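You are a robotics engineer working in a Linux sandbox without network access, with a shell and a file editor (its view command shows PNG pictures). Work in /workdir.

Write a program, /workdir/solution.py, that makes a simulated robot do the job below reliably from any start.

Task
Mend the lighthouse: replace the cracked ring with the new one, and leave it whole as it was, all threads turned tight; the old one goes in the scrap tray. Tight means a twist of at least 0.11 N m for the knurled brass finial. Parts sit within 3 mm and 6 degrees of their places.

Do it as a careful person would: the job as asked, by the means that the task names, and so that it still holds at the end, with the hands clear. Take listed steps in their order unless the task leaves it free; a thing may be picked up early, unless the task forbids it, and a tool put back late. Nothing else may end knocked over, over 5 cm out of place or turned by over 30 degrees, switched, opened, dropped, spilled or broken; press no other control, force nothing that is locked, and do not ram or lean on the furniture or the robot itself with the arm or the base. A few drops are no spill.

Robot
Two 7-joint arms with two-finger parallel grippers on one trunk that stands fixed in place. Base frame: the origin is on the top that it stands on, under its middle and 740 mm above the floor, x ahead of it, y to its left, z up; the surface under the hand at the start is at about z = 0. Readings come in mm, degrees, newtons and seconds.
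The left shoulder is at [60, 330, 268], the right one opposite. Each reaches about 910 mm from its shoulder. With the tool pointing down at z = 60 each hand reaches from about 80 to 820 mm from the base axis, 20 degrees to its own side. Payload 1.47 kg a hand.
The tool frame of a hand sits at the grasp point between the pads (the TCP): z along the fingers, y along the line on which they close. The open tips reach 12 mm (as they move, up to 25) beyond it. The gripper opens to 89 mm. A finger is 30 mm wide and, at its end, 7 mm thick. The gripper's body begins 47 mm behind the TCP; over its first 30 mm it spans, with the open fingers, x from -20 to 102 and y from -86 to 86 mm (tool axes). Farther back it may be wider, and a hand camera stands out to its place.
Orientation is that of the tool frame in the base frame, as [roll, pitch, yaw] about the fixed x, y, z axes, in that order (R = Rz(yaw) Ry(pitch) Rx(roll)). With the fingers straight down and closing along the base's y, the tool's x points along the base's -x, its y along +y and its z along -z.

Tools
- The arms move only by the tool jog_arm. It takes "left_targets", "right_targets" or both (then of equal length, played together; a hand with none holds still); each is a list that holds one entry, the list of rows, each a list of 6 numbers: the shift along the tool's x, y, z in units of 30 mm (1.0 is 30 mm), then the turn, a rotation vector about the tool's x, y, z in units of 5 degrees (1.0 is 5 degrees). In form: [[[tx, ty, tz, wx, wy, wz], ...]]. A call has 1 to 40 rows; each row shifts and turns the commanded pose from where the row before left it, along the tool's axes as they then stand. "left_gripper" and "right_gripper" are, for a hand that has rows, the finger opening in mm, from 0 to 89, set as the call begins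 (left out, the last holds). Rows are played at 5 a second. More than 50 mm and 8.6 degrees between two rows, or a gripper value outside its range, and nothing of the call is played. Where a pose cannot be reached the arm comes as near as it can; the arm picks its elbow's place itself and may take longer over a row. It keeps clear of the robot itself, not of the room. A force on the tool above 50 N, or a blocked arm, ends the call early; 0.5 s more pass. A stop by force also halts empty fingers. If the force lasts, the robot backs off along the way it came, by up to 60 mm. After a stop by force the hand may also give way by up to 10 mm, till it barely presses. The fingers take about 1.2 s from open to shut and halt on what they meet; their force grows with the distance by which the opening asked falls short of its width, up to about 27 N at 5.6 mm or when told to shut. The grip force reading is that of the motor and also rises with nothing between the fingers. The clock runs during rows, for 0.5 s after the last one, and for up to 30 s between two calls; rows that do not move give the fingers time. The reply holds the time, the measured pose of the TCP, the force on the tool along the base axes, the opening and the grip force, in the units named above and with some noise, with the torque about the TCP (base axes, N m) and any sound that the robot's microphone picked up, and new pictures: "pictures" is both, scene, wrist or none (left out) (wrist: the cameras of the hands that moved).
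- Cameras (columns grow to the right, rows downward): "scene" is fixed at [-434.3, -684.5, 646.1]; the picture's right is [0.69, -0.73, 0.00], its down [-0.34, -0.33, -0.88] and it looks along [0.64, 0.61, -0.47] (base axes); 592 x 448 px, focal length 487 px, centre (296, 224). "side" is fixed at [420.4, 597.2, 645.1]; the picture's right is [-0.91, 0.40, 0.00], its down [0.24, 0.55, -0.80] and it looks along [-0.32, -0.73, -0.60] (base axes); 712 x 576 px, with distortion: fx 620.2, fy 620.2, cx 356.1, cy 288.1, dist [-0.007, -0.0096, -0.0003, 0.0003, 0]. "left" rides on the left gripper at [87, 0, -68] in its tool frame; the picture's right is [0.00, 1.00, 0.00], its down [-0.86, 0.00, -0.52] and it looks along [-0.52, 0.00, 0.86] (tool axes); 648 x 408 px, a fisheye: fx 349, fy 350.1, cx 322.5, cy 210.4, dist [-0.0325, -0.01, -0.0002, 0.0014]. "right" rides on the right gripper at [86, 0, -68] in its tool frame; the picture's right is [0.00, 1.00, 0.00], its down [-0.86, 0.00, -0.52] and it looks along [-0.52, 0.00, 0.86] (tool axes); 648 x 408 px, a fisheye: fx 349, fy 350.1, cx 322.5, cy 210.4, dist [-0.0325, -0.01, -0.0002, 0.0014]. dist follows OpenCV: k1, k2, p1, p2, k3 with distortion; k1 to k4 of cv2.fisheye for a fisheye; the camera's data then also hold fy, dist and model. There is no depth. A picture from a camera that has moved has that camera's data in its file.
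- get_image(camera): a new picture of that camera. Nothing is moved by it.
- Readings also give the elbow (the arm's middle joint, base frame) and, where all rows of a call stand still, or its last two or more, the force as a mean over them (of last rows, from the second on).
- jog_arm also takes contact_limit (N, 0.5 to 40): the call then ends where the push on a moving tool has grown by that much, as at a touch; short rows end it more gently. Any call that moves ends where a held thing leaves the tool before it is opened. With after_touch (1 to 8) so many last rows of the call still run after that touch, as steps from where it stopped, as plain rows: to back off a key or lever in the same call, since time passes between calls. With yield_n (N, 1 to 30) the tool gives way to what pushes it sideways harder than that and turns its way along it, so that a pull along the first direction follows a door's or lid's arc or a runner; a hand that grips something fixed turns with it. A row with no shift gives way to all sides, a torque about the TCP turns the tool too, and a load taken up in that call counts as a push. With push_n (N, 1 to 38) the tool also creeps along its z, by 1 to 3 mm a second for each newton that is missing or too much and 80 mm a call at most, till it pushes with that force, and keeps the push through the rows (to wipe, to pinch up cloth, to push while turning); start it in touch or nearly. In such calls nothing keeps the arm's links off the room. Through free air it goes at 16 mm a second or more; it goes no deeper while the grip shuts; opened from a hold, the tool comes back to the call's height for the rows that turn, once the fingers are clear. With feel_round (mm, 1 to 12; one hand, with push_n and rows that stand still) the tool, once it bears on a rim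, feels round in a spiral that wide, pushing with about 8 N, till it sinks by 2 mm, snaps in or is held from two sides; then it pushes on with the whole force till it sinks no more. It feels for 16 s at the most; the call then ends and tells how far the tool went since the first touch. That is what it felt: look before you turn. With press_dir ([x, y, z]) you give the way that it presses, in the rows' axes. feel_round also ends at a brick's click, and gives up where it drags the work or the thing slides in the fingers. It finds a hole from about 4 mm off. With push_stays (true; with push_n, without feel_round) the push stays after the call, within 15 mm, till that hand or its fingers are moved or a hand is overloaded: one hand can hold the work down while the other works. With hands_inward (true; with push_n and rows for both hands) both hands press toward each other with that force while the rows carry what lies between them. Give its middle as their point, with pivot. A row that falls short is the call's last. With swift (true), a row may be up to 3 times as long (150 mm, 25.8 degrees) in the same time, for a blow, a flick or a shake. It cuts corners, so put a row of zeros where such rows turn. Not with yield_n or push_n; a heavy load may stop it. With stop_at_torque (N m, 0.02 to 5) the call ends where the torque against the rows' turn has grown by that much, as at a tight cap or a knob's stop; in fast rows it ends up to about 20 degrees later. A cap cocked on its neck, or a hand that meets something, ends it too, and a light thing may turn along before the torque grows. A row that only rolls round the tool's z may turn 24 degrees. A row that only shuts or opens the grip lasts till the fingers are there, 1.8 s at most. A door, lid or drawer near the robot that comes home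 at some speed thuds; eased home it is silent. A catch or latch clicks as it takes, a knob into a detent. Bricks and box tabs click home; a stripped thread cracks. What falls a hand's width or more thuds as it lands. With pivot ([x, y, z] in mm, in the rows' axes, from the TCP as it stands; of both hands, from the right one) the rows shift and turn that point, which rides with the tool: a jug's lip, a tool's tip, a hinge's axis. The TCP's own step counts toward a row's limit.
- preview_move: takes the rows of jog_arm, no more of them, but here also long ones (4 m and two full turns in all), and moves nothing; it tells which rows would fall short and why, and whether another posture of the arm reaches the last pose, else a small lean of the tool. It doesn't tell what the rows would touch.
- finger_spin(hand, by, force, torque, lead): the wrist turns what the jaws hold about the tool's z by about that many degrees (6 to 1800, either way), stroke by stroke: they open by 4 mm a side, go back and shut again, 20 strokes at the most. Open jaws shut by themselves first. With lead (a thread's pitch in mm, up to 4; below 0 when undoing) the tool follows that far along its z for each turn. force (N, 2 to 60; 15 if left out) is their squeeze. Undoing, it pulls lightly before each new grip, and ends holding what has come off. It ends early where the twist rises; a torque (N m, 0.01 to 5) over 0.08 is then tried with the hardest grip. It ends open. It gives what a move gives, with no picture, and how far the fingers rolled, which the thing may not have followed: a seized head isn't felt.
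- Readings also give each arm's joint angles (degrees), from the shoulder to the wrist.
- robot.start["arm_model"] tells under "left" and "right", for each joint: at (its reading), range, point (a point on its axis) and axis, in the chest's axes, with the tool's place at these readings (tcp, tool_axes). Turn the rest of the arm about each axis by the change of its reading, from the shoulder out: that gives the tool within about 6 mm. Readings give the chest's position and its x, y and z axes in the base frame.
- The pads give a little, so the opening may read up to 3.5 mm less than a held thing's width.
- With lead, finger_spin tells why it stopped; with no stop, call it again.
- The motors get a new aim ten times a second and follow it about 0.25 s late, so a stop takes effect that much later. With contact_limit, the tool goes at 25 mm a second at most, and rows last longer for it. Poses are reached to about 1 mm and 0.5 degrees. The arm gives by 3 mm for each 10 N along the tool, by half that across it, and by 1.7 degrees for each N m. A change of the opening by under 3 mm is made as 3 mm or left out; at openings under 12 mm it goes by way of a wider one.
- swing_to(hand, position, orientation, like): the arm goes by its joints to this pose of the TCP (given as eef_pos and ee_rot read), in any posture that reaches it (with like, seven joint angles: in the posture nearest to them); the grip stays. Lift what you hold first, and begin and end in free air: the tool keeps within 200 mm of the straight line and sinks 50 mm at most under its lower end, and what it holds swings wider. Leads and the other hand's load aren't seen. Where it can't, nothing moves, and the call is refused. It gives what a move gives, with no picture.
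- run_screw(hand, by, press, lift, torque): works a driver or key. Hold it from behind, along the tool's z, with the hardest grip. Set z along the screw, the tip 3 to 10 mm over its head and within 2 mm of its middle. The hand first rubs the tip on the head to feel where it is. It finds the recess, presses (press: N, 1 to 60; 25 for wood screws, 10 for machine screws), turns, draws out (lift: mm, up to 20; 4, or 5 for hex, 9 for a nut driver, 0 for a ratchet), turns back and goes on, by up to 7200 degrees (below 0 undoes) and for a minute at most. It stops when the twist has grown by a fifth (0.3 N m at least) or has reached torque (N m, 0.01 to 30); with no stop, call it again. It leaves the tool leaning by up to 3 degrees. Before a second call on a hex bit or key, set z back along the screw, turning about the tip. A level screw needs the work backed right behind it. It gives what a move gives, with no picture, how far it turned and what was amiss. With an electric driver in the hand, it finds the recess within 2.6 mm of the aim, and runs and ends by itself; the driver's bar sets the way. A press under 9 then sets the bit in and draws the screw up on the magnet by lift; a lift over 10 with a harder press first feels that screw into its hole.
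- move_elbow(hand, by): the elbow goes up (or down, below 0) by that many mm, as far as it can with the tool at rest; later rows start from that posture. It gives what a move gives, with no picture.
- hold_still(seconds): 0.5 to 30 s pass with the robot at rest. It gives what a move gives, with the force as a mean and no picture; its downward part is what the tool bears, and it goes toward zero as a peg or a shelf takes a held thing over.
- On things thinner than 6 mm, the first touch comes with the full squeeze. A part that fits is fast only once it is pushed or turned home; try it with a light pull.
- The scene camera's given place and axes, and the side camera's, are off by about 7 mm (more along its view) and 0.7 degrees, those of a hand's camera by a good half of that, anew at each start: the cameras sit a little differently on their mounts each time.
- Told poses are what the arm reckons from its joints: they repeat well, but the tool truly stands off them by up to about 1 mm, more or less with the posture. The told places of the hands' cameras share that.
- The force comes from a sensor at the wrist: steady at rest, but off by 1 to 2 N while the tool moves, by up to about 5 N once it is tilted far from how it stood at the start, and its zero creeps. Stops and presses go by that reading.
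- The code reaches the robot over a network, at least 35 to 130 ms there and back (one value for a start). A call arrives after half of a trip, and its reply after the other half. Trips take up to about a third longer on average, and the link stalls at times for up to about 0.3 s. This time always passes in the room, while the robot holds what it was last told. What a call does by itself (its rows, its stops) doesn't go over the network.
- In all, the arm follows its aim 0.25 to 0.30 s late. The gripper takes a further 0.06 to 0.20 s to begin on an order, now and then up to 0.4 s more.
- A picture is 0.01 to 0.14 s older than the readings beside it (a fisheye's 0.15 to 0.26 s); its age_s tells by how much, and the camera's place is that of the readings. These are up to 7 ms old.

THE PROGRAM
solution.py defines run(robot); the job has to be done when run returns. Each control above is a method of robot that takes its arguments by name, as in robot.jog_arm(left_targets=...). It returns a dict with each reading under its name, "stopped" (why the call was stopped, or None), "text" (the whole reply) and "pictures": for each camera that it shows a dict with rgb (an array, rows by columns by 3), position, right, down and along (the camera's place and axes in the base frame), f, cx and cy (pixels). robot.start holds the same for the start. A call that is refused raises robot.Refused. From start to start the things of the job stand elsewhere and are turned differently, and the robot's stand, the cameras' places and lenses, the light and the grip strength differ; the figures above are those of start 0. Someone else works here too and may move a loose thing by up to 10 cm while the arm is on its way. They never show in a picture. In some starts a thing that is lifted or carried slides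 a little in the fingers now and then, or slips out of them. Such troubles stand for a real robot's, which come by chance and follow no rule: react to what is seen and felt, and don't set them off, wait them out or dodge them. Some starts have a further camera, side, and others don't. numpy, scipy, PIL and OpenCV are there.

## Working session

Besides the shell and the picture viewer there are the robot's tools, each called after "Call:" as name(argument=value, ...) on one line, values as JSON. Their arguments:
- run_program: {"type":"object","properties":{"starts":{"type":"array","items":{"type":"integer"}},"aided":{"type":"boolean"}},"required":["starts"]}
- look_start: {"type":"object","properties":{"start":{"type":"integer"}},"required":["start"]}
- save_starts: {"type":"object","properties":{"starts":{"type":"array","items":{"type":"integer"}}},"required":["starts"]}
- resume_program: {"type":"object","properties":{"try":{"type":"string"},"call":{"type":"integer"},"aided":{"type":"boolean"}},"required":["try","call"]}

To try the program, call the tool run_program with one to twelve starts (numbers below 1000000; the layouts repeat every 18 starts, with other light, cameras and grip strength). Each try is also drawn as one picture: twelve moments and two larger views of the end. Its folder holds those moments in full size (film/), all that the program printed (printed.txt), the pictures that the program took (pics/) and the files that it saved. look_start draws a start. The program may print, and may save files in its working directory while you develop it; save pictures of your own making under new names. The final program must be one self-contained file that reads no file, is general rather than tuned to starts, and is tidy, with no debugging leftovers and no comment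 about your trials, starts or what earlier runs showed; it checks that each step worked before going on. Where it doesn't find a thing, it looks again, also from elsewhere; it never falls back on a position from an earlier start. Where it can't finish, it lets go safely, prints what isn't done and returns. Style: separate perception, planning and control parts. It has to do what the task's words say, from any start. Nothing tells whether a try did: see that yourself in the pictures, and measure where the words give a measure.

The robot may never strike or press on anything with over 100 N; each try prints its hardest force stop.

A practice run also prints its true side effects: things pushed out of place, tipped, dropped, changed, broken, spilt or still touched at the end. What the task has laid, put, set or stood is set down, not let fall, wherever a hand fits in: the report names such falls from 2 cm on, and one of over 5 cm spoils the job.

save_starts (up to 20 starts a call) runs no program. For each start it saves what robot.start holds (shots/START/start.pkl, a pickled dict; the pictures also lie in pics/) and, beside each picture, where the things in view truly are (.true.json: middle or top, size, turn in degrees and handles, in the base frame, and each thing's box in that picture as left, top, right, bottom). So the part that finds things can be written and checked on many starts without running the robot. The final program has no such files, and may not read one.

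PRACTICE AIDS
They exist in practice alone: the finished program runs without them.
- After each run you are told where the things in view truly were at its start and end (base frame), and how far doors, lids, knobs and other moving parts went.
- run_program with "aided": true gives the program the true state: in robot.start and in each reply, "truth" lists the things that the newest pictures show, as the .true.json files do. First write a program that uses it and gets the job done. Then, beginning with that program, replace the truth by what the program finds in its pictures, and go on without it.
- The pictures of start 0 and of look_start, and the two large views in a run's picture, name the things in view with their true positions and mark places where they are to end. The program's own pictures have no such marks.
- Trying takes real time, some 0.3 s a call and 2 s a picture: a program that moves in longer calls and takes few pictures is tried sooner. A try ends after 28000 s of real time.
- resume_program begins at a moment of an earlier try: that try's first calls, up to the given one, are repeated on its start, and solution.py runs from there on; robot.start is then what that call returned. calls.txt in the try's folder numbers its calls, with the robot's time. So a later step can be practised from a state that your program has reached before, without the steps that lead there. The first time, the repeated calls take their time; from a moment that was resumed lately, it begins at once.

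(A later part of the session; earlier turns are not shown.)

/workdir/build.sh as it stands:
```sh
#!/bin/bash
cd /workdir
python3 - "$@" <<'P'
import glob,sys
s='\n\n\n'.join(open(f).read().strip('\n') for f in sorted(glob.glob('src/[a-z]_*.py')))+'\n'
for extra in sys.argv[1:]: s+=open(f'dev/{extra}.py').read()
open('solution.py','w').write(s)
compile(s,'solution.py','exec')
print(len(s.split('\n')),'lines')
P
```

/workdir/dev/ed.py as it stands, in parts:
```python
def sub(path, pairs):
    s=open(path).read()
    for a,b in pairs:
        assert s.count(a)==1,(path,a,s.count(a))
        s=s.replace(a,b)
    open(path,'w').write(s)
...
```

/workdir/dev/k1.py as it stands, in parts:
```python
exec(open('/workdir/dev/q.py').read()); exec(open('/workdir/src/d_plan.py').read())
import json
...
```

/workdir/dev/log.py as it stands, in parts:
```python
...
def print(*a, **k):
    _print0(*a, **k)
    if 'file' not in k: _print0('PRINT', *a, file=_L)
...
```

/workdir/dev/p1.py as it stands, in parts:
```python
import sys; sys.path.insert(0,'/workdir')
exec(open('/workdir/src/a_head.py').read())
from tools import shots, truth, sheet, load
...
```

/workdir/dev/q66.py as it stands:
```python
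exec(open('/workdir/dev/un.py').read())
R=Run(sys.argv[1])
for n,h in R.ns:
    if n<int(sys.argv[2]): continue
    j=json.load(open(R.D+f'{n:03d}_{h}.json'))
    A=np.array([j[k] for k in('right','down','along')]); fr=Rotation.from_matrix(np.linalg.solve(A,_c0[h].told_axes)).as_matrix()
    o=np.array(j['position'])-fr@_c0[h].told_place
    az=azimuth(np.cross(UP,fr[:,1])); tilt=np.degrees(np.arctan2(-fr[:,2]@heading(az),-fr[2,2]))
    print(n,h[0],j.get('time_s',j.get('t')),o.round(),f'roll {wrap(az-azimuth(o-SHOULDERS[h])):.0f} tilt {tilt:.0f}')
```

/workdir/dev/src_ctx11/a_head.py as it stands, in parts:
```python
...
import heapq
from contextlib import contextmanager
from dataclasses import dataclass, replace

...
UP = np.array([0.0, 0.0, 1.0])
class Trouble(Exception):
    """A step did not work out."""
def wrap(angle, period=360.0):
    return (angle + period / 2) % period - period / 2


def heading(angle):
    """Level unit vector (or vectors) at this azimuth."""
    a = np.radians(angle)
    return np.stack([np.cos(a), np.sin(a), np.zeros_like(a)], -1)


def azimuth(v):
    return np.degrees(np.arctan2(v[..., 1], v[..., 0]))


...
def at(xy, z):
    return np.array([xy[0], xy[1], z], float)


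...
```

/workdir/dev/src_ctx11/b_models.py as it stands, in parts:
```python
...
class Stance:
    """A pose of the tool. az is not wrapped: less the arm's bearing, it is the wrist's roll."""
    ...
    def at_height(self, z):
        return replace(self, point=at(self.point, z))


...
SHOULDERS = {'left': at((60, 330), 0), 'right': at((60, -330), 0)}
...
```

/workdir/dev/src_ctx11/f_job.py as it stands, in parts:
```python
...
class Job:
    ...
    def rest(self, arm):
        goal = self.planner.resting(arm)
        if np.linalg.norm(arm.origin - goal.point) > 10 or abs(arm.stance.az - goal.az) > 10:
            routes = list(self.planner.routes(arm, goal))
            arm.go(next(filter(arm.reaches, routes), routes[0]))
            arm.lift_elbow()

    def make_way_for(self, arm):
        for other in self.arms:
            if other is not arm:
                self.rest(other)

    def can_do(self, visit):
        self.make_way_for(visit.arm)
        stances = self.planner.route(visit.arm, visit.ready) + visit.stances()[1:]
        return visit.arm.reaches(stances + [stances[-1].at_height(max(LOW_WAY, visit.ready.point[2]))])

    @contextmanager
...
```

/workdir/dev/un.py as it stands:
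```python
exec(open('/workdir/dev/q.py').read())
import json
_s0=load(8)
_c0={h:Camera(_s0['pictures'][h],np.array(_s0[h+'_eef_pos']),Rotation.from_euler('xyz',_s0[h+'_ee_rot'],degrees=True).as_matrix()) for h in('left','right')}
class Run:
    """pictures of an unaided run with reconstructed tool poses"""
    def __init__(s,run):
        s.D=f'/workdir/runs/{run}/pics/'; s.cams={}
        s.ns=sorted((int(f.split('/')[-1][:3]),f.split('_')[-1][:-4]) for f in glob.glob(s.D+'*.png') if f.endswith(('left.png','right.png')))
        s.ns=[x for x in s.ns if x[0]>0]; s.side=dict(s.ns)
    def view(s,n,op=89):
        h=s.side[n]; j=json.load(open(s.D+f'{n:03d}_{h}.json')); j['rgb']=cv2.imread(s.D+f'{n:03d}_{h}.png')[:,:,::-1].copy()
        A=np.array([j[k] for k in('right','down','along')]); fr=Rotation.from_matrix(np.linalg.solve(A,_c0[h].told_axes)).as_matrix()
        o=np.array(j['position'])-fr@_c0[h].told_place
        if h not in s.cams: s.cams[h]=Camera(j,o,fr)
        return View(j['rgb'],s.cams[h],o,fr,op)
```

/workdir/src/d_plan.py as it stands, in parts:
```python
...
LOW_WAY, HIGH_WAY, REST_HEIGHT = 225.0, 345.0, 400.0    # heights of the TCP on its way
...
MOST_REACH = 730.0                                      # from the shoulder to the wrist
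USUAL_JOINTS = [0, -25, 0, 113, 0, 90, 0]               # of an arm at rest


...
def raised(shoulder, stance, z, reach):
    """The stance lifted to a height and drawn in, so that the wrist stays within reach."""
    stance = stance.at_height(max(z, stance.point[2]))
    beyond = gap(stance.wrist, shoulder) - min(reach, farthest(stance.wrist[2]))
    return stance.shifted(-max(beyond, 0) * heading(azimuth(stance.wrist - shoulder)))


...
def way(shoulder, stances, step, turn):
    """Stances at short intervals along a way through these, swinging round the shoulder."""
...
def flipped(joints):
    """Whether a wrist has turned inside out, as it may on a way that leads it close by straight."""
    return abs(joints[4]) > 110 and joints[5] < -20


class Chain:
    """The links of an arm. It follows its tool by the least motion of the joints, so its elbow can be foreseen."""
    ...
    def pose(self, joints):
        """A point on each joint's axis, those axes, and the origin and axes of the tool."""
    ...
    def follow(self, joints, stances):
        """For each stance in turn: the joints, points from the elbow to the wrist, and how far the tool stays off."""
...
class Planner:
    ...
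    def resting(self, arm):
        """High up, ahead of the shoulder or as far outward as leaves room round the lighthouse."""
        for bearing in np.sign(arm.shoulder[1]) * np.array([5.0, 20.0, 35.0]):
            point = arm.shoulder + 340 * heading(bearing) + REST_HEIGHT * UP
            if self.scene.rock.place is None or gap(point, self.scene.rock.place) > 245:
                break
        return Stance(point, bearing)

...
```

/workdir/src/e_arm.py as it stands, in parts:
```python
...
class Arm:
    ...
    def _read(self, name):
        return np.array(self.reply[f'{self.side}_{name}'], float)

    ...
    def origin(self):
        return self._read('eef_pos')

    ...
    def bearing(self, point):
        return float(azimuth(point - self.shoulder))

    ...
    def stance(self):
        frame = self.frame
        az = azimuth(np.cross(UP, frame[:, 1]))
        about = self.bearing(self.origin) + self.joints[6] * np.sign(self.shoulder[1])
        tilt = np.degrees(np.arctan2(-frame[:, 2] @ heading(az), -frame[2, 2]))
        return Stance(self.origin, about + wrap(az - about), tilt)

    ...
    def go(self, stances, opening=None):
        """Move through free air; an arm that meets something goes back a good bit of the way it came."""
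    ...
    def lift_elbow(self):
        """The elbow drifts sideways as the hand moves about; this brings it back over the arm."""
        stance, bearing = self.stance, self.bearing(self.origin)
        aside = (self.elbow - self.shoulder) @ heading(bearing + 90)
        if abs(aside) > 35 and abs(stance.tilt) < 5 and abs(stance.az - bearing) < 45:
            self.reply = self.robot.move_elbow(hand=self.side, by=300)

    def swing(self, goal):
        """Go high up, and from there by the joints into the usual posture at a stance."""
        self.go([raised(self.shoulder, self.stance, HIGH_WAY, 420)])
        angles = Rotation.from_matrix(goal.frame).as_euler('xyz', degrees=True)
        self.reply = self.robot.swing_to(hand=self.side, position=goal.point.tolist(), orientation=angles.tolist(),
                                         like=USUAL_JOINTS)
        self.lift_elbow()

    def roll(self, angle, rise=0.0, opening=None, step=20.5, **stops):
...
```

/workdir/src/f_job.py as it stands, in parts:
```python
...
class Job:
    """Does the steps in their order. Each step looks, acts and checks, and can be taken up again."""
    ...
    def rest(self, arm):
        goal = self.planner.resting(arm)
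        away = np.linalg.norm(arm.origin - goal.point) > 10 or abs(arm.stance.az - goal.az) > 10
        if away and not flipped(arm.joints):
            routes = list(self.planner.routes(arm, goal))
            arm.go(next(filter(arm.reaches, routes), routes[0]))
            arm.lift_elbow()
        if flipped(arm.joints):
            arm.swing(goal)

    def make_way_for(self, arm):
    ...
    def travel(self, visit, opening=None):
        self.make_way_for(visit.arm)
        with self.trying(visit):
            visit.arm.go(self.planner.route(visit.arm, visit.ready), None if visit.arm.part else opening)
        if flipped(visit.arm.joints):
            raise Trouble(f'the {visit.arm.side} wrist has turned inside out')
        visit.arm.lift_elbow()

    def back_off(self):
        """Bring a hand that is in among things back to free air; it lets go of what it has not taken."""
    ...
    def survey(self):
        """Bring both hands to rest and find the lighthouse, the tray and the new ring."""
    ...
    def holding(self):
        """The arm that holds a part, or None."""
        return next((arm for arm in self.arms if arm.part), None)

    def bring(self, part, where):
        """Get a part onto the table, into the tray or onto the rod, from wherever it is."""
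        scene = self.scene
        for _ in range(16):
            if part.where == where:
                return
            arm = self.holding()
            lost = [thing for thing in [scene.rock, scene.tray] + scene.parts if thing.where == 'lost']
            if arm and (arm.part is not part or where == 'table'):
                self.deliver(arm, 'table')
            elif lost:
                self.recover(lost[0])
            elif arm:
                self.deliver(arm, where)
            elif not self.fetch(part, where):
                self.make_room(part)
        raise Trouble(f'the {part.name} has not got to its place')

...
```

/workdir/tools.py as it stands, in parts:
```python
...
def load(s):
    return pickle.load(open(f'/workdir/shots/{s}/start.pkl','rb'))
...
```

```bash
cd /workdir && grep -n "get_image\|hold_still" runs/053_start218/calls.txt | head -5; sed -n 1,400p runs/053_start218/calls.txt | cut -c1-200 | awk 'NR>100 && NR<215' | head -130; python3 dev/q66.py 053_start218 0 | head -40
```

```text
5:5 13.3 s hold_still
6:6 13.4 s get_image
7:7 14.7 s hold_still
8:8 14.8 s get_image
11:11 22.9 s hold_still
101 189.3 s move_elbow
102 189.4 s preview_move
103 192.9 s jog_arm
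104 194.0 s hold_still
105 194.1 s get_image
106 195.0 s preview_move
107 198.6 s jog_arm
108 198.7 s preview_move
109 202.8 s jog_arm
110 203.9 s hold_still
111 204.0 s get_image
112 204.5 s preview_move
113 208.6 s jog_arm
114 209.7 s hold_still
115 209.8 s get_image
116 210.3 s preview_move
117 212.2 s jog_arm
118 213.2 s hold_still
119 213.4 s get_image
120 213.9 s preview_move
121 215.8 s jog_arm
122 216.9 s hold_still
123 217.0 s get_image
124 217.5 s preview_move
125 219.1 s jog_arm
126 220.2 s hold_still
127 220.3 s get_image
128 221.1 s preview_move
129 224.3 s jog_arm
130 225.5 s move_elbow
131 225.6 s preview_move
132 227.5 s jog_arm
133 228.7 s hold_still
134 228.8 s get_image
135 229.6 s preview_move
136 231.4 s jog_arm
137 231.6 s preview_move
138 233.4 s jog_arm
139 234.5 s hold_still
140 234.6 s get_image
141 235.9 s preview_move
142 237.7 s jog_arm
143 237.9 s preview_move
144 241.4 s jog_arm
145 242.4 s hold_still
146 242.6 s get_image
147 243.5 s preview_move
148 246.9 s jog_arm
149 247.1 s preview_move
150 251.1 s jog_arm
151 252.2 s hold_still
152 252.3 s get_image
153 252.8 s preview_move
154 256.9 s jog_arm
155 258.0 s hold_still
156 258.1 s get_image
157 258.5 s preview_move
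158 260.4 s jog_arm
159 261.5 s hold_still
160 261.6 s get_image
161 262.1 s preview_move
162 263.9 s jog_arm
163 265.0 s hold_still
164 265.1 s get_image
165 265.6 s preview_move
166 267.5 s jog_arm
167 268.6 s hold_still
168 268.7 s get_image
169 269.4 s preview_move
170 272.7 s jog_arm
171 273.6 s move_elbow
172 273.8 s preview_move
173 275.6 s jog_arm
174 276.8 s hold_still
175 276.9 s get_image
176 277.9 s preview_move
177 279.7 s jog_arm
178 279.9 s preview_move
179 281.8 s jog_arm
180 282.7 s move_elbow
181 283.8 s hold_still
182 283.9 s get_image
183 285.0 s preview_move
184 286.9 s jog_arm
185 287.8 s move_elbow
186 287.9 s preview_move
187 291.4 s jog_arm
188 292.5 s hold_still
189 292.6 s get_image
190 293.4 s preview_move
191 296.8 s jog_arm
192 296.9 s preview_move
193 301.0 s jog_arm
194 302.1 s hold_still
195 302.3 s get_image
196 302.8 s preview_move
197 306.9 s jog_arm
198 308.0 s hold_still
199 308.1 s get_image
200 308.6 s preview_move
201 310.4 s jog_arm
202 311.6 s hold_still
203 311.6 s get_image
204 312.2 s preview_move
205 314.0 s jog_arm
206 315.1 s hold_still
207 315.2 s get_image
208 315.7 s preview_move
209 317.4 s jog_arm
210 318.5 s hold_still
211 318.6 s get_image
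212 319.4 s preview_move
213 322.6 s jog_arm
214 323.7 s move_elbow
8 l None [396. 360. 398.] roll -0 tilt -0
10 r None [ 400. -358.  400.] roll -0 tilt -0
16 r None [226. 133. 344.] roll 0 tilt 0
23 r None [222. 138. 310.] roll -0 tilt -0
27 r None [322. 121. 200.] roll -69 tilt 0
30 r None [224. 139. 199.] roll -90 tilt -0
34 r None [222. 138. 199.] roll 90 tilt -0
38 r None [222. 138. 200.] roll 0 tilt -0
42 r None [224. 137. 198.] roll -90 tilt -0
92 r None [323.  68. 345.] roll -0 tilt -0
97 r None [218. 128. 344.] roll -0 tilt -0
102 r None [219.   8. 345.] roll 0 tilt 0
107 r None [300.   1. 344.] roll -0 tilt -0
116 l None [355. 245. 343.] roll 0 tilt -0
122 r None [ 358. -242.  344.] roll -0 tilt -0
130 l None [326. 344. 342.] roll -85 tilt -0
137 r None [ 263. -343.  344.] roll 105 tilt -0
141 r None [323.  68. 343.] roll 0 tilt 0
145 r None [219. 129. 344.] roll -0 tilt 0
150 r None [219.   8. 344.] roll -0 tilt -0
154 r None [300.   2. 345.] roll 0 tilt 0
162 l None [355. 245. 343.] roll 0 tilt -0
168 r None [ 358. -242.  345.] roll -0 tilt 0
175 l None [326. 343. 343.] roll -85 tilt -0
182 r None [ 263. -343.  344.] roll 105 tilt -0
186 r None [322.  68. 346.] roll -0 tilt -0
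190 r None [219. 129. 345.] roll -0 tilt 0
195 r None [219.   7. 344.] roll 0 tilt -0
199 r None [299.   1. 344.] roll -0 tilt 0
206 l None [355. 245. 343.] roll -0 tilt -0
214 r None [ 358. -242.  345.] roll 0 tilt -0
221 l None [326. 343. 342.] roll -84 tilt -0
228 r None [ 264. -343.  345.] roll 105 tilt 0
232 r None [322.  69. 343.] roll 0 tilt 0
236 r None [219. 129. 345.] roll -0 tilt -0
241 r None [218.   8. 345.] roll -0 tilt 0
245 r None [300.   1. 345.] roll -0 tilt -0
252 l None [356. 245. 342.] roll 0 tilt -0
260 r None [ 359. -242.  345.] roll -0 tilt -0
267 l None [326. 343. 343.] roll -85 tilt 0
```

View /workdir/runs/053_start218/film.png

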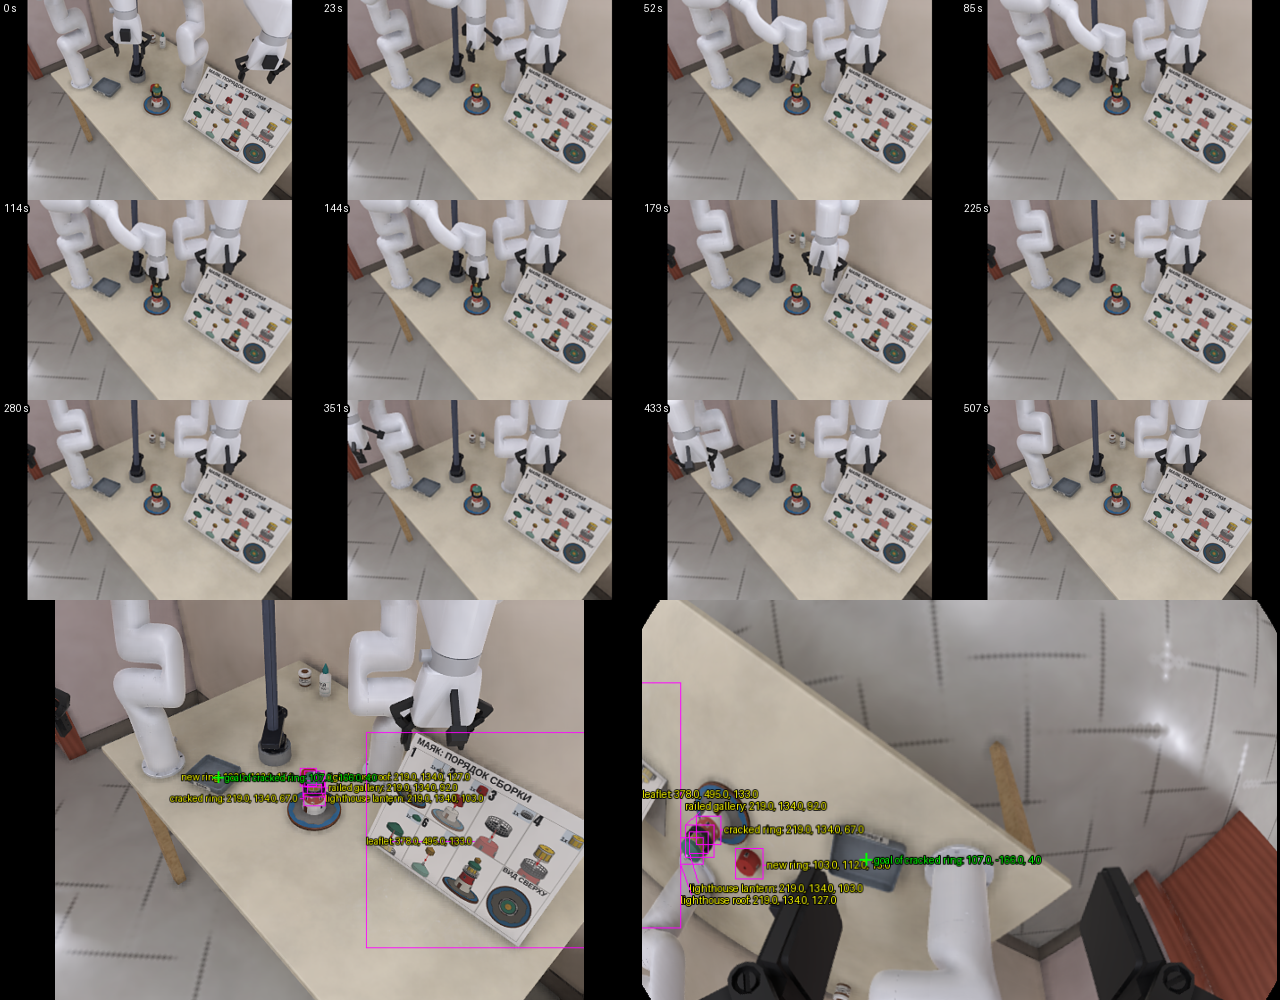

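```bash
cd /workdir && for r in 026_start1 027_start110 035_start148 035_start160 035_start162 035_start163 036_start166 038_start185 040_start185; do echo "== $r"; if [ -f runs/$r/log.txt ]; then grep -n -B4 -A0 "PRINT.*finial has left\|PRINT.*finial has slid" runs/$r/log.txt | cut -c1-210; grep -A400 "PRINT.*finial has left" runs/$r/log.txt | grep "fit yellow" | head -2 | cut -c1-160; fi; done; cat runs/035_start160/solution.py | tail -20
```

```text
== 026_start1
429-   fit yellow [291.8  60.2   0. ] 0.85 moved 0.6 err [0.8 0.2 0. ] tilt 0 yaw 24.0
430-402 661.5 l go<trim [292.4, 60.2, 27.7] [180.0, 0.1, -49.2] F [0.2, -0.2, 0.4] T 0.01 op 38.4 0.1 J [29, 4, 19, 152, -3, 23, 2] E [53, -49] 
431-403 663.2 l set_fingers<take<fetch [292.4, 60.2, 27.7] [180.0, 0.1, -49.2] F [0.1, -0.1, 0.5] T 0.01 op 22.8 27.9 J [29, 4, 19, 152, -3, 23, 2] E [53, -49] 
432-404 664.6 l go<come_out [290.6, 60.7, 132.1] [-180.0, -0.4, -49.2] F [0.1, -0.1, 0.4] T 0.0 op 0.0 15.4 J [30, -14, 19, 148, 6, 45, -5] E [-32, -1] stopped in row 5 (left hand): the held thing left the tool
433:PRINT Trying again: the finial has left the fingers.
   fit yellow [ 133.9 -184.3    0. ] 0.67 moved 16.2 err [-141.1 -220.3   29. ] tilt 180 yaw -120.0
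   fit yellow [ 137.9 -187.1    0. ] 0.62 moved 13.1 err [-137.1 -223.1   29. ] tilt 180 yaw -120.0
== 027_start110
384-356 592.1 r go<trim [278.6, -46.0, 28.0] [-179.9, -0.2, 52.4] F [0.1, -0.1, -0.1] T 0.0 op 38.4 0.1 J [32, 4, 19, 152, -3, 23, 2] E [50, 53] 
385-357 593.3 r go<trim [279.6, -45.9, 27.3] [-179.9, -0.2, 52.4] F [0.0, -0.1, 0.0] T 0.0 op 38.4 0.0 J [32, 4, 19, 152, -3, 23, 2] E [52, 53] 
386-358 594.9 r set_fingers<take<fetch [279.7, -45.9, 27.3] [-179.6, 0.1, 52.4] F [0.2, -0.3, 0.1] T 0.0 op 22.8 28.2 J [32, 4, 19, 151, -2, 23, 1] E [53, 54] 
387-359 596.6 r go<come_out [279.0, -46.3, 133.2] [179.7, 0.2, 52.4] F [0.4, -0.1, -0.1] T 0.01 op 0.0 11.7 J [33, -13, 19, 147, 6, 45, -4] E [-28, 2] stopped in row 6 (right hand): the held thing left the tool
388:PRINT Trying again: the finial has left the fingers.
   fit yellow [167.7 221.2   0. ] 0.62 moved 6.8 err [-148.3  286.2   29. ] tilt 106 yaw -14.0
   fit yellow [150.9 211.6   0. ] 0.63 moved 10.9 err [-165.1  276.6   29. ] tilt 106 yaw -14.0
== 035_start148
75-75 165.5 l go [439.5, 9.8, 90.8] [180.0, -45.0, -40.3] F [-0.1, 0.0, -0.1] T -0.01 op 22.8 17.4 J [67, 18, -31, 153, -15, -35, 17] E [76, -115] 
76-PRINT DROP ('finial', 'table') -45.0
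77-76 167.9 l set_fingers<bring [439.6, 9.7, 90.7] [180.0, -45.0, -40.3] F [-0.1, 0.0, 0.4] T 0.0 op 84.3 0.0 J [67, 18, -31, 153, -15, -35, 17] E [77, -114] 
78-77 170.4 l wait<bring [439.6, 9.7, 90.8] [180.0, -45.0, -40.3] F [-0.1, 0.0, 0.4] T 0.0 op 84.3 0.0 J [67, 18, -31, 153, -15, -35, 17] E [77, -114] 
79:PRINT Trying again: the finial has left the fingers.
   fit yellow [433.2   8.6   0. ] 0.94 moved 1.3 err [ 0.2 -0.4  2. ] tilt 143 yaw -90.0
   fit yellow [436.2   7.6   0. ] 0.92 moved 4.2 lean 90 to 346 err [ 3.2 -1.4  2. ] tilt 143 yaw -90.0
== 035_start160
83-82 176.7 l go [439.2, 88.9, 89.8] [-179.9, -44.8, -32.5] F [0.9, -0.5, -0.5] T -0.02 op 22.8 17.7 J [56, 12, -26, 162, -7, -39, 9] E [80, -80] 
84-PRINT DROP ('finial', 'table') -44.800065600572964
85-83 178.6 l set_fingers<bring [439.2, 88.8, 89.8] [-179.9, -44.8, -32.4] F [1.1, -0.4, -0.2] T -0.03 op 85.2 0.1 J [56, 12, -26, 162, -7, -39, 9] E [80, -80] 
86-84 181.2 l wait<bring [439.2, 88.8, 89.9] [-179.9, -44.8, -32.4] F [1.0, -0.4, -0.1] T -0.03 op 85.2 0.1 J [56, 12, -26, 162, -7, -39, 9] E [80, -80] 
87:PRINT Trying again: the finial has left the fingers.
   fit yellow [452.7  31.    0. ] 0.95 moved 3.1 err [0.7 1.  2. ] tilt 143 yaw 130.0
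   fit yellow [455.3  29.8   0. ] 0.91 moved 3.7 lean 90 to 331 err [ 3.3 -0.2  2. ] tilt 143 yaw 130.0
== 035_start162
528-496 809.2 r go [238.7, 10.5, 89.6] [-179.9, -45.3, 62.3] F [0.0, 0.0, 0.1] T -0.02 op 22.8 18.1 J [74, 6, -12, 174, -2, -46, 2] E [34, 79] 
529-PRINT DROP ('finial', 'rod') -45.300065217827665
530-497 811.1 r set_fingers<bring [238.7, 10.7, 89.6] [-179.9, -45.4, 62.3] F [0.0, 0.1, 0.5] T -0.02 op 85.3 0.2 J [74, 6, -12, 174, -2, -46, 2] E [34, 79] 
531-498 813.6 r wait<bring [238.8, 10.7, 89.6] [-179.9, -45.4, 62.3] F [0.0, 0.1, 0.6] T -0.02 op 85.3 0.1 J [74, 6, -12, 174, -2, -46, 2] E [34, 79] 
532:PRINT Trying again: the finial has left the fingers.
   fit yellow [242.5  17.6   0. ] 0.79 moved 2.9 err [ 0.5  1.6 -1. ] tilt 90 yaw 153.0
   fit yellow [241.5  16.    0. ] 0.93 moved 1.5 lean 90 to 241 err [-0.5  0.  -1. ] tilt 90 yaw 153.0
== 035_start163
569-PIC 82 look<take<fetch<bring
570-   fit yellow [289.8  60.9   0. ] 0.87 moved 0.1 err [-0.2 -0.1  0. ] tilt 0 yaw -154.0
571-510 858.3 l set_fingers<shut_on<take [289.3, 61.1, 27.9] [-179.7, 0.2, -49.8] F [0.5, -0.3, 1.1] T -0.01 op 22.8 17.4 J [27, 3, 21, 152, -4, 23, 2] E [51, -48] 
572-511 859.9 l go<come_out [289.7, 61.3, 132.1] [179.6, 0.2, -49.7] F [0.7, -0.3, 0.6] T 0.0 op 19.1 0.1 J [28, -14, 21, 148, 7, 45, -6] E [-34, -2] stopped in row 6 (left hand): the held thing left the tool; 
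573:PRINT Trying again: the finial has left the fingers.
   fit yellow [289.2  60.4   0. ] 0.95 moved 5.2 err [-0.8  0.4  0. ] tilt 0 yaw -142.0
   fit yellow [292.9  59.6   0. ] 0.84 moved 8.9 lean 90 to 350 err [ 2.9 -0.4  0. ] tilt 0 yaw -142.0
== 036_start166
75-73 165.0 l wait<relieve<unscrew<take [240.2, -49.3, 170.4] [179.8, -0.4, 24.9] F [-0.3, 0.2, -0.3] T 0.0 op 22.8 26.1 J [24, -7, 39, 133, 5, 52, 85] E [-10, -32] 
76-74 167.4 l feel<slide [240.3, -49.3, 176.9] [-179.7, -0.2, 24.9] F [0.0, 0.7, -0.9] T 0.01 op 22.8 25.7 J [24, -7, 39, 132, 5, 54, 85] E [-11, -31] 
77-75 168.5 l wait<relieve<come_out<take [240.3, -49.2, 176.9] [-179.7, -0.2, 24.9] F [0.0, 0.7, -0.6] T 0.0 op 22.8 25.9 J [24, -7, 39, 132, 5, 54, 85] E [-11, -31] 
78-76 170.1 l feel<slide [240.5, -48.7, 198.4] [179.8, -0.4, 25.0] F [-0.2, 0.0, -0.2] T 0.0 op 19.9 0.0 J [24, -9, 38, 130, 6, 57, 84] E [-23, -26] stopped in row 7 (left hand): the held thing left the tool; t
79:PRINT Trying again: the finial has left the fingers.
   fit yellow [440.6  30.7   0. ] 0.95 moved 0.4 err [-0.4  0.7  0. ] tilt 0 yaw -110.0
   fit yellow [379.8 290.8   0. ] 0.73 moved 0.5 err [-0.2  0.8  0. ] tilt 0 yaw -33.0
== 038_start185
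== 040_start185
340-   fit yellow [389.5 -19.1   0. ] 0.86 moved 0.3 err [ 0.5 -0.1  0. ] tilt 0 yaw -149.0
341-321 569.2 l go<trim [389.3, -18.7, 27.9] [-179.6, -0.1, -47.0] F [-0.2, -0.1, -0.2] T -0.01 op 38.7 0.0 J [41, 21, 5, 126, -4, 32, 3] E [112, -106] 
342-322 570.6 l set_fingers<shut_on<take [389.3, -18.7, 27.9] [-179.6, -0.1, -47.0] F [-0.3, 0.2, -0.1] T -0.01 op 22.7 17.6 J [41, 21, 5, 126, -4, 32, 3] E [112, -106] 
343-323 572.0 l go<come_out [389.6, -18.4, 132.1] [179.9, 0.1, -47.0] F [-0.2, 0.2, -0.2] T -0.02 op 20.5 0.0 J [39, 9, 7, 122, -1, 48, 0] E [71, -67] stopped in row 5 (left hand): the held thing left the tool;
344:PRINT Trying again: the finial has left the fingers.
   fit yellow [ 110.7 -107.4    0. ] 0.55 moved 8.7 lean 90 to 346 err [-255.3  -58.4   29. ] tilt 180 yaw 72.0
   fit yellow [ 111.9 -113.3    0. ] 0.71 moved 2.7 lean 144 to 355 err [-254.1  -64.3   29. ] tilt 180 yaw 72.0
_DROPS = dict(_PLANS[_START % len(_PLANS)])
_deliver0 = Job.deliver
def _deliver(self, arm, where):
    key = (arm.part.name, where)
    if key in _DROPS:
        tilt, z = _DROPS.pop(key)
        visit = self.planner.park(arm, arm.part, True)
        self.travel(visit)
        s = arm.stance
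        for az in sorted(arm.bearing(s.point) + np.arange(-140, 141, 20), key=lambda a: abs(a - s.az)):
            goal = Stance(at(visit.place, z), az, tilt); pts = goal.point + hand_points(89) @ goal.frame.T
            mid = replace(goal, point=at(visit.place, 200))
            if min(b.distance(pts).min() for b in self.scene.blocks()) > 25 and read_plan(self.scene.room(), pts).min() > 20 and arm.reaches([s.at_height(200), mid, goal]):
                arm.go([s.at_height(200), mid, goal]); break
        print('DROP', key, arm.stance.tilt)
        arm.way_out = arm.stance.at_height(200)
        try: arm.set_fingers(85)
        finally: arm.wait(2)
    return _deliver0(self, arm, where)
Job.deliver = _deliver
```

```bash
cd /workdir && for r in 044_start204 044_start205 044_start210 044_start211 051_start189 051_start208 053_start218; do echo "== $r"; grep -n "finial" runs/$r/printed.txt | head -3; done; sed -n 78,92p runs/053_start218/calls.txt
```

```text
== 044_start204
2:Trying again: the finial has left the fingers.
3:The finial bore a twist of 0.15 N m.
== 044_start205
1:Trying again: the finial has left the fingers.
2:Trying again: the finial is not where it was.
3:The finial bore a twist of 0.15 N m.
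== 044_start210
1:Trying again: the finial has left the fingers.
2:The finial bore a twist of 0.15 N m.
== 044_start211
1:Trying again: the finial has left the fingers.
2:Trying again: the finial is nowhere to be seen.
3:Trying again: the finial is nowhere to be seen.
== 051_start189
1:Trying again: the finial has left the fingers.
2:The finial bore a twist of 0.15 N m.
== 051_start208
1:Trying again: the finial has left the fingers.
2:Trying again: the finial has left the fingers.
3:The finial bore a twist of 0.125 N m.
== 053_start218
1:Trying again: the finial has left the fingers.
2:Trying again: the finial is nowhere to be seen.
3:Trying again: the finial is nowhere to be seen.
78 165.5 s move_elbow
79 166.6 s hold_still
80 166.7 s get_image
81 167.1 s preview_move
82 168.8 s jog_arm
83 169.9 s hold_still
84 170.1 s get_image
85 170.8 s preview_move
86 174.1 s jog_arm
87 175.0 s move_elbow
88 175.2 s preview_move
89 177.1 s jog_arm
90 178.3 s move_elbow
91 179.4 s hold_still
92 179.5 s get_image
```

```bash
cd /workdir && cat > dev/k7.py <<'E'
import glob,pickle
for f in sorted(glob.glob('/workdir/src/[a-d]_*.py')): exec(open(f).read())
np.set_printoptions(suppress=True,precision=0,linewidth=200)
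S=pickle.load(open('/workdir/shots/0/start.pkl','rb'))
ch=Chain(S['arm_model']['left'],np.array(S['chest position'])); sh=SHOULDERS['left']
def st(j):
    _,_,o,f=ch.pose(j); az=azimuth(np.cross(UP,f[:,1])); b=azimuth(o-sh)
    return Stance(o,b+wrap(az-b),np.degrees(np.arctan2(-f[:,2]@heading(az),-f[2,2])))
U=np.array(USUAL_JOINTS,float)
for r,z,tilt,roll in ((400,135,0,40),(400,135,0,-90),(300,135,-30,60),(500,135,-30,-40),(450,200,0,140),(300,200,-30,20),(300,200,0,10)):
    a=Stance(sh+r*heading(-20)+z*UP,-20+roll,tilt)
    j=ch.follow(U,way(sh,[st(U),a],20,5))[0][-1]
    jf=np.r_[j[:4],wrap(j[4]+180),-j[5],wrap(j[6]+180)]
    print('from',r,z,tilt,roll,jf,flipped(jf))
    for R,Z in ((280,345),(280,400),(340,345),(250,345)):
        g=Stance(sh+R*heading(5)+Z*UP,5+roll,tilt)
        J,F,M=ch.follow(jf,way(sh,[a,a.at_height(Z),g],20,5))
        k=J[-1].copy(); k[5]=0
        print('    ',R,Z,J[-1],'miss',M.max().round(1),'elbow',F[-1,0]-sh,'straight tcp',ch.pose(k)[2]-sh)
E
python3 dev/k7.py
```

```text
from 400 135 0 40 [   3.   -6.   17.  140. -178.  -46. -142.] True
     280 345 [  13.   -9.  -16.  107. -175.  -82. -137.] miss 56.3 elbow [  5.  13. 565.] straight tcp [589.  24. 485.]
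     280 400 [  17.   -8.  -19.   96. -175.  -91. -137.] miss 56.3 elbow [ 14.  13. 565.] straight tcp [603.  24. 578.]
     340 345 [  15.    3.  -21.   94. -175.  -83. -141.] miss 56.3 elbow [ 67.   1. 558.] straight tcp [649.  58. 487.]
     250 345 [  10.  -15.  -12.  113. -175.  -82. -136.] miss 56.3 elbow [-24.  15. 564.] straight tcp [560.  15. 486.]
from 400 135 0 -90 [ 23.  -6.  -3. 140. 180. -46.  90.] True
     280 345 [ -5.  -9.  -0. 107. 175. -82.  90.] miss 25.9 elbow [  6.   1. 565.] straight tcp [587.  57. 482.]
     280 400 [ -8.  -7.   2.  96. 175. -91.  90.] miss 25.9 elbow [ 15.  -0. 565.] straight tcp [601.  62. 576.]
     340 345 [ -9.   3.   5.  94. 175. -83.  90.] miss 25.9 elbow [ 66.   7. 558.] straight tcp [649.  62. 487.]
     250 345 [ -2. -15.  -3. 113. 175. -82.  91.] miss 25.9 elbow [-24.   1. 564.] straight tcp [557.  49. 483.]
from 300 135 -30 60 [  -6.  -44.   50.  168. -175.  -36. -107.] True
     280 345 [ -59.  -37.   49.  118. -175.  -69. -128.] miss 23.5 elbow [ -41. -147.  523.] straight tcp [523.  24. 504.]
     280 400 [ -63.  -35.   48.  108. -175.  -77. -132.] miss 23.5 elbow [ -29. -143.  528.] straight tcp [530.  32. 599.]
     340 345 [ -77.  -31.   65.  107. -175.  -68. -126.] miss 23.5 elbow [  17. -138.  531.] straight tcp [583.  24. 498.]
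     250 345 [ -53.  -41.   43.  123. -175.  -70. -129.] miss 23.5 elbow [ -68. -152.  515.] straight tcp [493.  26. 511.]
from 500 135 -30 -40 [  25.    4.   -9.  135. -129.  -27.   93.] True
     280 345 [  11.  -29.  -26.  123. -169.  -63.  127.] miss 2.9 elbow [-95.  40. 547.] straight tcp [483. 136. 483.]
     280 400 [  13.  -27.  -25.  113. -169.  -71.  132.] miss 2.9 elbow [-85.  43. 550.] straight tcp [497. 131. 578.]
     340 345 [  13.  -17.  -30.  114. -163.  -62.  122.] miss 2.9 elbow [-34.  35. 561.] straight tcp [536. 159. 470.]
     250 345 [   9.  -35.  -24.  127. -170.  -65.  129.] miss 2.9 elbow [-124.   40.  536.] straight tcp [457. 129. 493.]
from 450 200 0 140 [  -8.   -2.   28.  124. -179.  -58.  -41.] True
     280 345 [  15.   -9.  -17.  107. -175.  -82.  -36.] miss 93.4 elbow [  5.  14. 565.] straight tcp [589.  21. 485.]
     280 400 [  15.   -8.  -17.   96. -175.  -91.  -37.] miss 93.2 elbow [ 14.  12. 565.] straight tcp [603.  27. 578.]
     340 345 [  15.    3.  -22.   94. -175.  -83.  -41.] miss 93.4 elbow [ 67.   1. 558.] straight tcp [649.  58. 487.]
     250 345 [  12.  -15.  -13.  113. -175.  -82.  -35.] miss 93.4 elbow [-24.  17. 564.] straight tcp [560.  11. 487.]
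from 300 200 -30 20 [  11.  -60.   20.  175. -171.  -36. -160.] True
     280 345 [ -26.  -35.   19.  127. -175.  -58. -164.] miss 17.0 elbow [-109.  -73.  535.] straight tcp [470.  35. 509.]
     280 400 [ -28.  -33.   19.  116. -175.  -67. -165.] miss 16.8 elbow [-96. -70. 540.] straight tcp [480.  37. 600.]
     340 345 [ -34.  -24.   27.  118. -175.  -55. -162.] miss 17.0 elbow [-52. -64. 554.] straight tcp [527.  32. 495.]
     250 345 [ -24.  -41.   16.  130. -175.  -61. -165.] miss 17.0 elbow [-135.  -77.  521.] straight tcp [443.  36. 518.]
from 300 200 0 10 [   9.  -33.   10.  151. -174.  -62. -176.] True
     280 345 [ -13.   -9.    6.  107. -175.  -82. -171.] miss 19.6 elbow [  6.  -5. 565.] straight tcp [587.  53. 482.]
     280 400 [ -13.   -7.    7.   97. -175.  -91. -171.] miss 19.4 elbow [ 15.  -3. 565.] straight tcp [601.  54. 575.]
     340 345 [ -10.    3.    5.   94. -175.  -83. -170.] miss 23.3 elbow [ 66.   7. 558.] straight tcp [650.  48. 488.]
     250 345 [ -13.  -15.    6.  113. -175.  -82. -172.] miss 19.6 elbow [-23. -12. 564.] straight tcp [556.  58. 482.]
```

```bash
cd /workdir && cat > dev/e_flip.py <<'E'

np.set_printoptions(suppress=True, precision=0, linewidth=200)
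def run(robot):
    job = Job(robot); L = job.arms[0]
    job.survey()
    for a in job.arms: job.rest(a)
    def swing(goal, like):
        try:
            L.reply = robot.swing_to(hand='left', position=goal.point.tolist(), orientation=Rotation.from_matrix(goal.frame).as_euler('xyz', degrees=True).tolist(), like=[float(v) for v in like])
            print('   swung', L.reply['t'], L.joints, 'E', L.elbow - L.shoulder, L.reply['stopped']); return True
        except robot.Refused as e:
            print('   refused', str(e)[:160]); return False
    def other(j): return np.r_[j[:4], wrap(j[4] + 180), -j[5], wrap(j[6] + 180)]
    for R, Z, roll, tilt in ((340, 345, 40, -30), (340, 345, -30, -30), (340, 345, 90, -30), (340, 345, 40, 0), (340, 345, -90, 0), (340, 345, 140, 0), (300, 345, 20, -30), (300, 345, -20, 0), (340, 400, 60, -45)):
        goal = Stance(L.shoulder + R * heading(5) + Z * UP, 5 + roll, tilt)
        try: L.go([goal])
        except Trouble as t: print('go', t)
        print(R, Z, roll, tilt, L.reply['t'], L.joints)
        if swing(goal, other(L.joints)) and flipped(L.joints):
            swing(goal, other(L.joints)) or swing(goal, USUAL_JOINTS) or swing(job.planner.resting(L), USUAL_JOINTS)
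        if flipped(L.joints): print('STUCK'); continue
        L.go([job.planner.resting(L)]); L.lift_elbow()
E
./build.sh e_flip
```

```text
2065 lines
```

Call:
run_program(starts=[3])

```text
start 3: the program ran to its end; ended at 187 s after 64 calls; force stops 0; side effects: none; picture: runs/059_start3/film.png
truly, at the start (base frame, mm): new ring middle [198.0, 76.0, 15.0], turned -116.0 degrees; railed gallery middle [240.0, -50.0, 92.0], turned -90.0 degrees; lighthouse lantern middle [240.0, -50.0, 103.0], turned -90.0 degrees; lighthouse roof middle [240.0, -50.0, 127.0], turned -90.0 degrees; knurled brass finial middle [240.0, -50.0, 148.0], turned -90.0 degrees; cracked ring middle [240.0, -50.0, 67.0], turned -90.0 degrees; mayak scrap top [194.0, 274.0, 4.0], turned -105.0 degrees; leaflet middle [468.0, -180.0, 133.0], turned -99.0 degrees; lighthouse rock middle [240.0, -50.0, 73.0], turned -90.0 degrees; scrap tray middle [194.0, 274.0, 13.0], turned -105.0 degrees; glue bottle middle [645.0, 350.0, 60.0], turned -90.0 degrees
truly, at the end (base frame, mm): new ring middle [198.0, 76.0, 15.0], turned -116.0 degrees; railed gallery middle [240.0, -50.0, 92.0], turned -90.0 degrees; lighthouse lantern middle [240.0, -50.0, 103.0], turned -90.0 degrees; lighthouse roof middle [240.0, -50.0, 127.0], turned -90.0 degrees; knurled brass finial middle [240.0, -50.0, 148.0], turned -90.0 degrees; cracked ring middle [240.0, -50.0, 67.0], turned -90.0 degrees; mayak scrap top [194.0, 274.0, 4.0], turned -105.0 degrees; leaflet middle [468.0, -180.0, 133.0], turned -99.0 degrees; glue bottle middle [645.0, 350.0, 60.0], turned -90.0 degrees
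340 345 40 -30 33.0 [ -5. -45.  10. 143. -16.  62.  54.]
   swung 38.1 [  28.  -15.   -9.  116.  148.  -67. -106.] E [-17.  18. 565.] None
   swung 42.7 [ 10. -44.   0. 143. -26.  66.  62.] E [-164.   28.  515.] None
340 345 -30 -30 48.6 [ 11. -51. -19. 146.  -1.  57. -29.]
   swung 53.3 [ 39. -27. -40. 116. 175. -58. 155.] E [-53.  87. 548.] None
   swung 58.3 [ 26. -56. -29. 146. -15.  58. -18.] E [-186.  118.  468.] None
340 345 90 -30 65.0 [ -4. -24.  15. 124. -23.  88. 107.]
   swung 73.6 [ 13.   6.   2.  98. 152. -87. -65.] E [ 83. -22. 553.] None
   swung 81.4 [ 11. -22.   3. 123. -27.  90. 111.] E [-63.   9. 559.] None
340 345 40 0 88.3 [ 16. -28. -16. 123.  -7.  84.  48.]
   swung 94.3 [ -57.    5.   56.   95.  176.  -83. -136.] E [ 65.  21. 558.] None
   swung 99.3 [-36. -30.  23. 123.  11.  85.  28.] E [-72. -77. 546.] None
340 345 -90 0 105.8 [ -9. -26.   3. 123.   1.  84. -91.]
   swung 111.0 [  51.    6.  -61.   94. -175.  -83.   84.] E [ 69. -13. 557.] None
   swung 116.2 [ 30. -31. -26. 123. -13.  85. -76.] E [-83.  75. 544.] None
340 345 140 0 124.4 [-16. -27.   9. 123.   4.  84. 136.]
   swung 130.5 [  51.    5.  -60.   95. -176.  -83.  -45.] E [ 68. -11. 558.] None
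   swung 135.5 [ 29. -30. -26. 123. -12.  85. 153.] E [-83.  72. 545.] None
300 345 20 -30 143.7 [ 18. -60.  -8. 150. -27.  66.  44.]
   swung 147.9 [  47.  -32.  -20.  128.  143.  -67. -116.] E [-63.  94. 543.] None
   swung 152.4 [ 19. -60.  -8. 150. -28.  67.  44.] E [-213.   81.  460.] None
300 345 -20 0 157.2 [ 20. -37. -17. 128. -10.  87.  -8.]
   swung 162.8 [ 44.  -7. -43. 104. 175. -82. 166.] E [ 25.  26. 564.] None
   swung 167.6 [ 18. -36. -16. 128.  -9.  87. -10.] E [-122.   54.  534.] None
340 400 60 -45 173.3 [-12. -42.  24. 134. -29.  73.  80.]
   swung 178.3 [-18.  -9.  40. 108. 140. -79. -85.] E [  6. -33. 564.] None
   swung 183.1 [  6. -37.  13. 133. -38.  79.  88.] E [-137.    4.  532.] None
```

```bash
cd /workdir && cat dev/ed.py && python3 - <<'E'
exec(open('dev/ed.py').read())
sub('src/a_head.py', [("from contextlib import contextmanager\n", "from contextlib import contextmanager, suppress\n")])
sub('src/d_plan.py', [("USUAL_JOINTS = [0, -25, 0, 113, 0, 90, 0]               # of an arm at rest\n", "")])
sub('src/e_arm.py', [('''    def swing(self, goal):
        """Go high up, and from there by the joints into the usual posture at a stance."""
        self.go([raised(self.shoulder, self.stance, HIGH_WAY, 420)])
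        angles = Rotation.from_matrix(goal.frame).as_euler('xyz', degrees=True)
        self.reply = self.robot.swing_to(hand=self.side, position=goal.point.tolist(), orientation=angles.tolist(),
                                         like=USUAL_JOINTS)
        self.lift_elbow()
''', '''    def turn_wrist_over(self):
        """Swing into the other posture of the wrist that gives the tool this pose."""
        joints = self.joints
        like = np.r_[joints[:4], wrap(joints[4] + 180), -joints[5], wrap(joints[6] + 180)]
        self.reply = self.robot.swing_to(hand=self.side, position=self.origin.tolist(),
                                         orientation=self._read('ee_rot').tolist(), like=like.tolist())
''')])
sub('src/f_job.py', [('''        away = np.linalg.norm(arm.origin - goal.point) > 10 or abs(arm.stance.az - goal.az) > 10
        if away and not flipped(arm.joints):
            routes = list(self.planner.routes(arm, goal))
            arm.go(next(filter(arm.reaches, routes), routes[0]))
            arm.lift_elbow()
        if flipped(arm.joints):
            arm.swing(goal)
''', '''        if np.linalg.norm(arm.origin - goal.point) > 10 or abs(arm.stance.az - goal.az) > 10:
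            self.withdraw(arm, goal)
            arm.lift_elbow()

    def withdraw(self, arm, goal):
        routes = list(self.planner.routes(arm, goal))
        arm.go(next(filter(arm.reaches, routes), routes[0]))

    def unflip(self, arm):
        """Turn a flipped wrist back, high up in free air. Where there is no way, the arm works on as it is."""
        rest, roll = self.planner.resting(arm), arm.stance.az - arm.bearing(arm.origin)
        with suppress(*self.setbacks):
            self.withdraw(arm, Stance(at(rest.point, HIGH_WAY), rest.az + roll))
            arm.turn_wrist_over()
'''),
('''        if flipped(visit.arm.joints):
            raise Trouble(f'the {visit.arm.side} wrist has turned inside out')
''', ''),
('''            if flipped(arm.joints):
                self.rest(arm)
''', '''            if flipped(arm.joints):
                self.unflip(arm)
'''),
('''            if part.where == where:
                return
            arm = self.holding()
''', '''            if part.where == where:
                return
            self.back_off()
            arm = self.holding()
''')])
E
./build.sh log e222c; diff <(cat dev/final_v3.py) <(./build.sh >/dev/null; cat solution.py); ./build.sh log e222c
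```

```text
def sub(path, pairs):
    s=open(path).read()
    for a,b in pairs:
        assert s.count(a)==1,(path,a,s.count(a))
        s=s.replace(a,b)
    open(path,'w').write(s)
def between(path,a,b,new):
    s=open(path).read(); i=s.index(a); j=s.index(b,i) if b else len(s)
    open(path,'w').write(s[:i]+new+s[j:])
2168 lines
7c7
< from contextlib import contextmanager
---
> from contextlib import contextmanager, suppress
922a923,927
> def flipped(joints):
>     """Whether a wrist has turned inside out, as it may on a way that leads it close by straight."""
>     return abs(joints[4]) > 110 and joints[5] < -20
> 
> 
1040c1045
<             + 4 * ramp(to_go, 10, 0) + 2 * ramp(jerk, 25, 60) + 8 * ramp(misses.max(), 3, 12)
---
>             + 4 * ramp(to_go, 10, 0) + 2 * ramp(jerk, 25, 60) + 8 * ramp(misses.max(), 3, 12) + 6 * flipped(joints[-1])
1367c1372
<         """Move through stances; tells whether the tool was stopped or fell short."""
---
>         """Move through stances; tells whether the tool was stopped or fell short, or the arm leant on something."""
1371c1376,1377
<             if self._play(self._rows(steps[k:k + 38]) + [STILL] * 2 * (k + 38 >= len(steps)), opening, **stops):
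---
>             rows = self._rows(steps[k:k + 38]) + [STILL] * 2 * (k + 38 >= len(steps))
>             if self._play(rows, opening, **stops) or 'leant on' in self.reply['text']:
1428a1435,1441
>     def turn_wrist_over(self):
>         """Swing into the other posture of the wrist that gives the tool this pose."""
>         joints = self.joints
>         like = np.r_[joints[:4], wrap(joints[4] + 180), -joints[5], wrap(joints[6] + 180)]
>         self.reply = self.robot.swing_to(hand=self.side, position=self.origin.tolist(),
>                                          orientation=self._read('ee_rot').tolist(), like=like.tolist())
> 
1508,1509c1521
<             routes = list(self.planner.routes(arm, goal))
<             arm.go(next(filter(arm.reaches, routes), routes[0]))
---
>             self.withdraw(arm, goal)
1511a1524,1534
>     def withdraw(self, arm, goal):
>         routes = list(self.planner.routes(arm, goal))
>         arm.go(next(filter(arm.reaches, routes), routes[0]))
> 
>     def unflip(self, arm):
>         """Turn a flipped wrist back, high up in free air. Where there is no way, the arm works on as it is."""
>         rest, roll = self.planner.resting(arm), arm.stance.az - arm.bearing(arm.origin)
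>         with suppress(*self.setbacks):
>             self.withdraw(arm, Stance(at(rest.point, HIGH_WAY), rest.az + roll))
>             arm.turn_wrist_over()
> 
1541a1565,1566
>             if flipped(arm.joints):
>                 self.unflip(arm)
1709a1735
>             self.back_off()
2168 lines
```

Call:
resume_program(try="053_start222", call=259)

```text
start 222: the program ran to its end; ended at 864 s after 556 calls; force stops 0; side effects: none; picture: runs/060_start222/film.png
truly, at the start (base frame, mm): new ring middle [270.0, 378.0, 15.0], turned 126.0 degrees; railed gallery middle [240.0, 250.0, 92.0], turned -90.0 degrees; lighthouse lantern middle [240.0, 250.0, 103.0], turned -90.0 degrees; lighthouse roof middle [240.0, 250.0, 127.0], turned -90.0 degrees; knurled brass finial middle [240.0, 250.0, 148.0], turned -90.0 degrees; cracked ring middle [240.0, 250.0, 67.0], turned -90.0 degrees; mayak scrap top [210.0, 540.0, 4.0], turned -85.0 degrees; leaflet middle [467.0, -3.0, 133.0], turned -78.0 degrees; scrap tray middle [210.0, 540.0, 13.0], turned -85.0 degrees; glue bottle middle [645.0, 650.0, 60.0], turned -90.0 degrees; lighthouse rock middle [240.0, 250.0, 73.0], turned -90.0 degrees
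truly, at the end (base frame, mm): new ring middle [270.0, 378.0, 15.0], turned 126.0 degrees; railed gallery middle [540.0, 310.0, 10.0], turned -98.0 degrees; lighthouse lantern middle [400.0, 509.0, 14.0], turned -71.0 degrees; lighthouse roof middle [200.0, 28.0, 10.0], turned -161.0 degrees; knurled brass finial middle [421.0, 370.0, 11.0], turned -168.0 degrees; cracked ring middle [211.0, 542.0, 19.0], turned 79.0 degrees; mayak scrap top [210.0, 540.0, 4.0], turned -85.0 degrees; scrap tray middle [210.0, 540.0, 13.0], turned -85.0 degrees; lighthouse rock middle [240.0, 250.0, 73.0], turned -90.0 degrees
joints [  9.1   5.7 -18.1 141.7 147.4 -51.8 -39.6]
Trying again: the left arm was stopped on its way.
Trying again: the left arm was stopped on its way.
Trying again: the left arm was stopped on its way.
Trying again: the left arm was stopped on its way.
Trying again: the left arm was stopped on its way.
Trying again: the left arm was stopped on its way.
Trying again: the left arm was stopped on its way.
Trying again: the left arm was stopped on its way.
Giving up: a step failed too often.
Trying again: the left arm was stopped on its way.
Trying again: the left arm was stopped on its way.
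Trying again: the left arm was stopped on its way.
Trying again: the left arm was stopped on its way.
Trying again: the left arm was stopped on its way.
Trying again: the left arm was stopped on its way.
Trying again: the left arm was stopped on its way.
Trying again: the left arm was stopped on its way.
The left hand could not be brought to rest: a step failed too often.
Not done: the new ring is not on the lighthouse; the gallery is not on the lighthouse; the lantern is not on the lighthouse; the roof is not on the lighthouse; the finial is not on the lighthouse; the finial has not been tightened.
calls 551 pics 3 real 269
```

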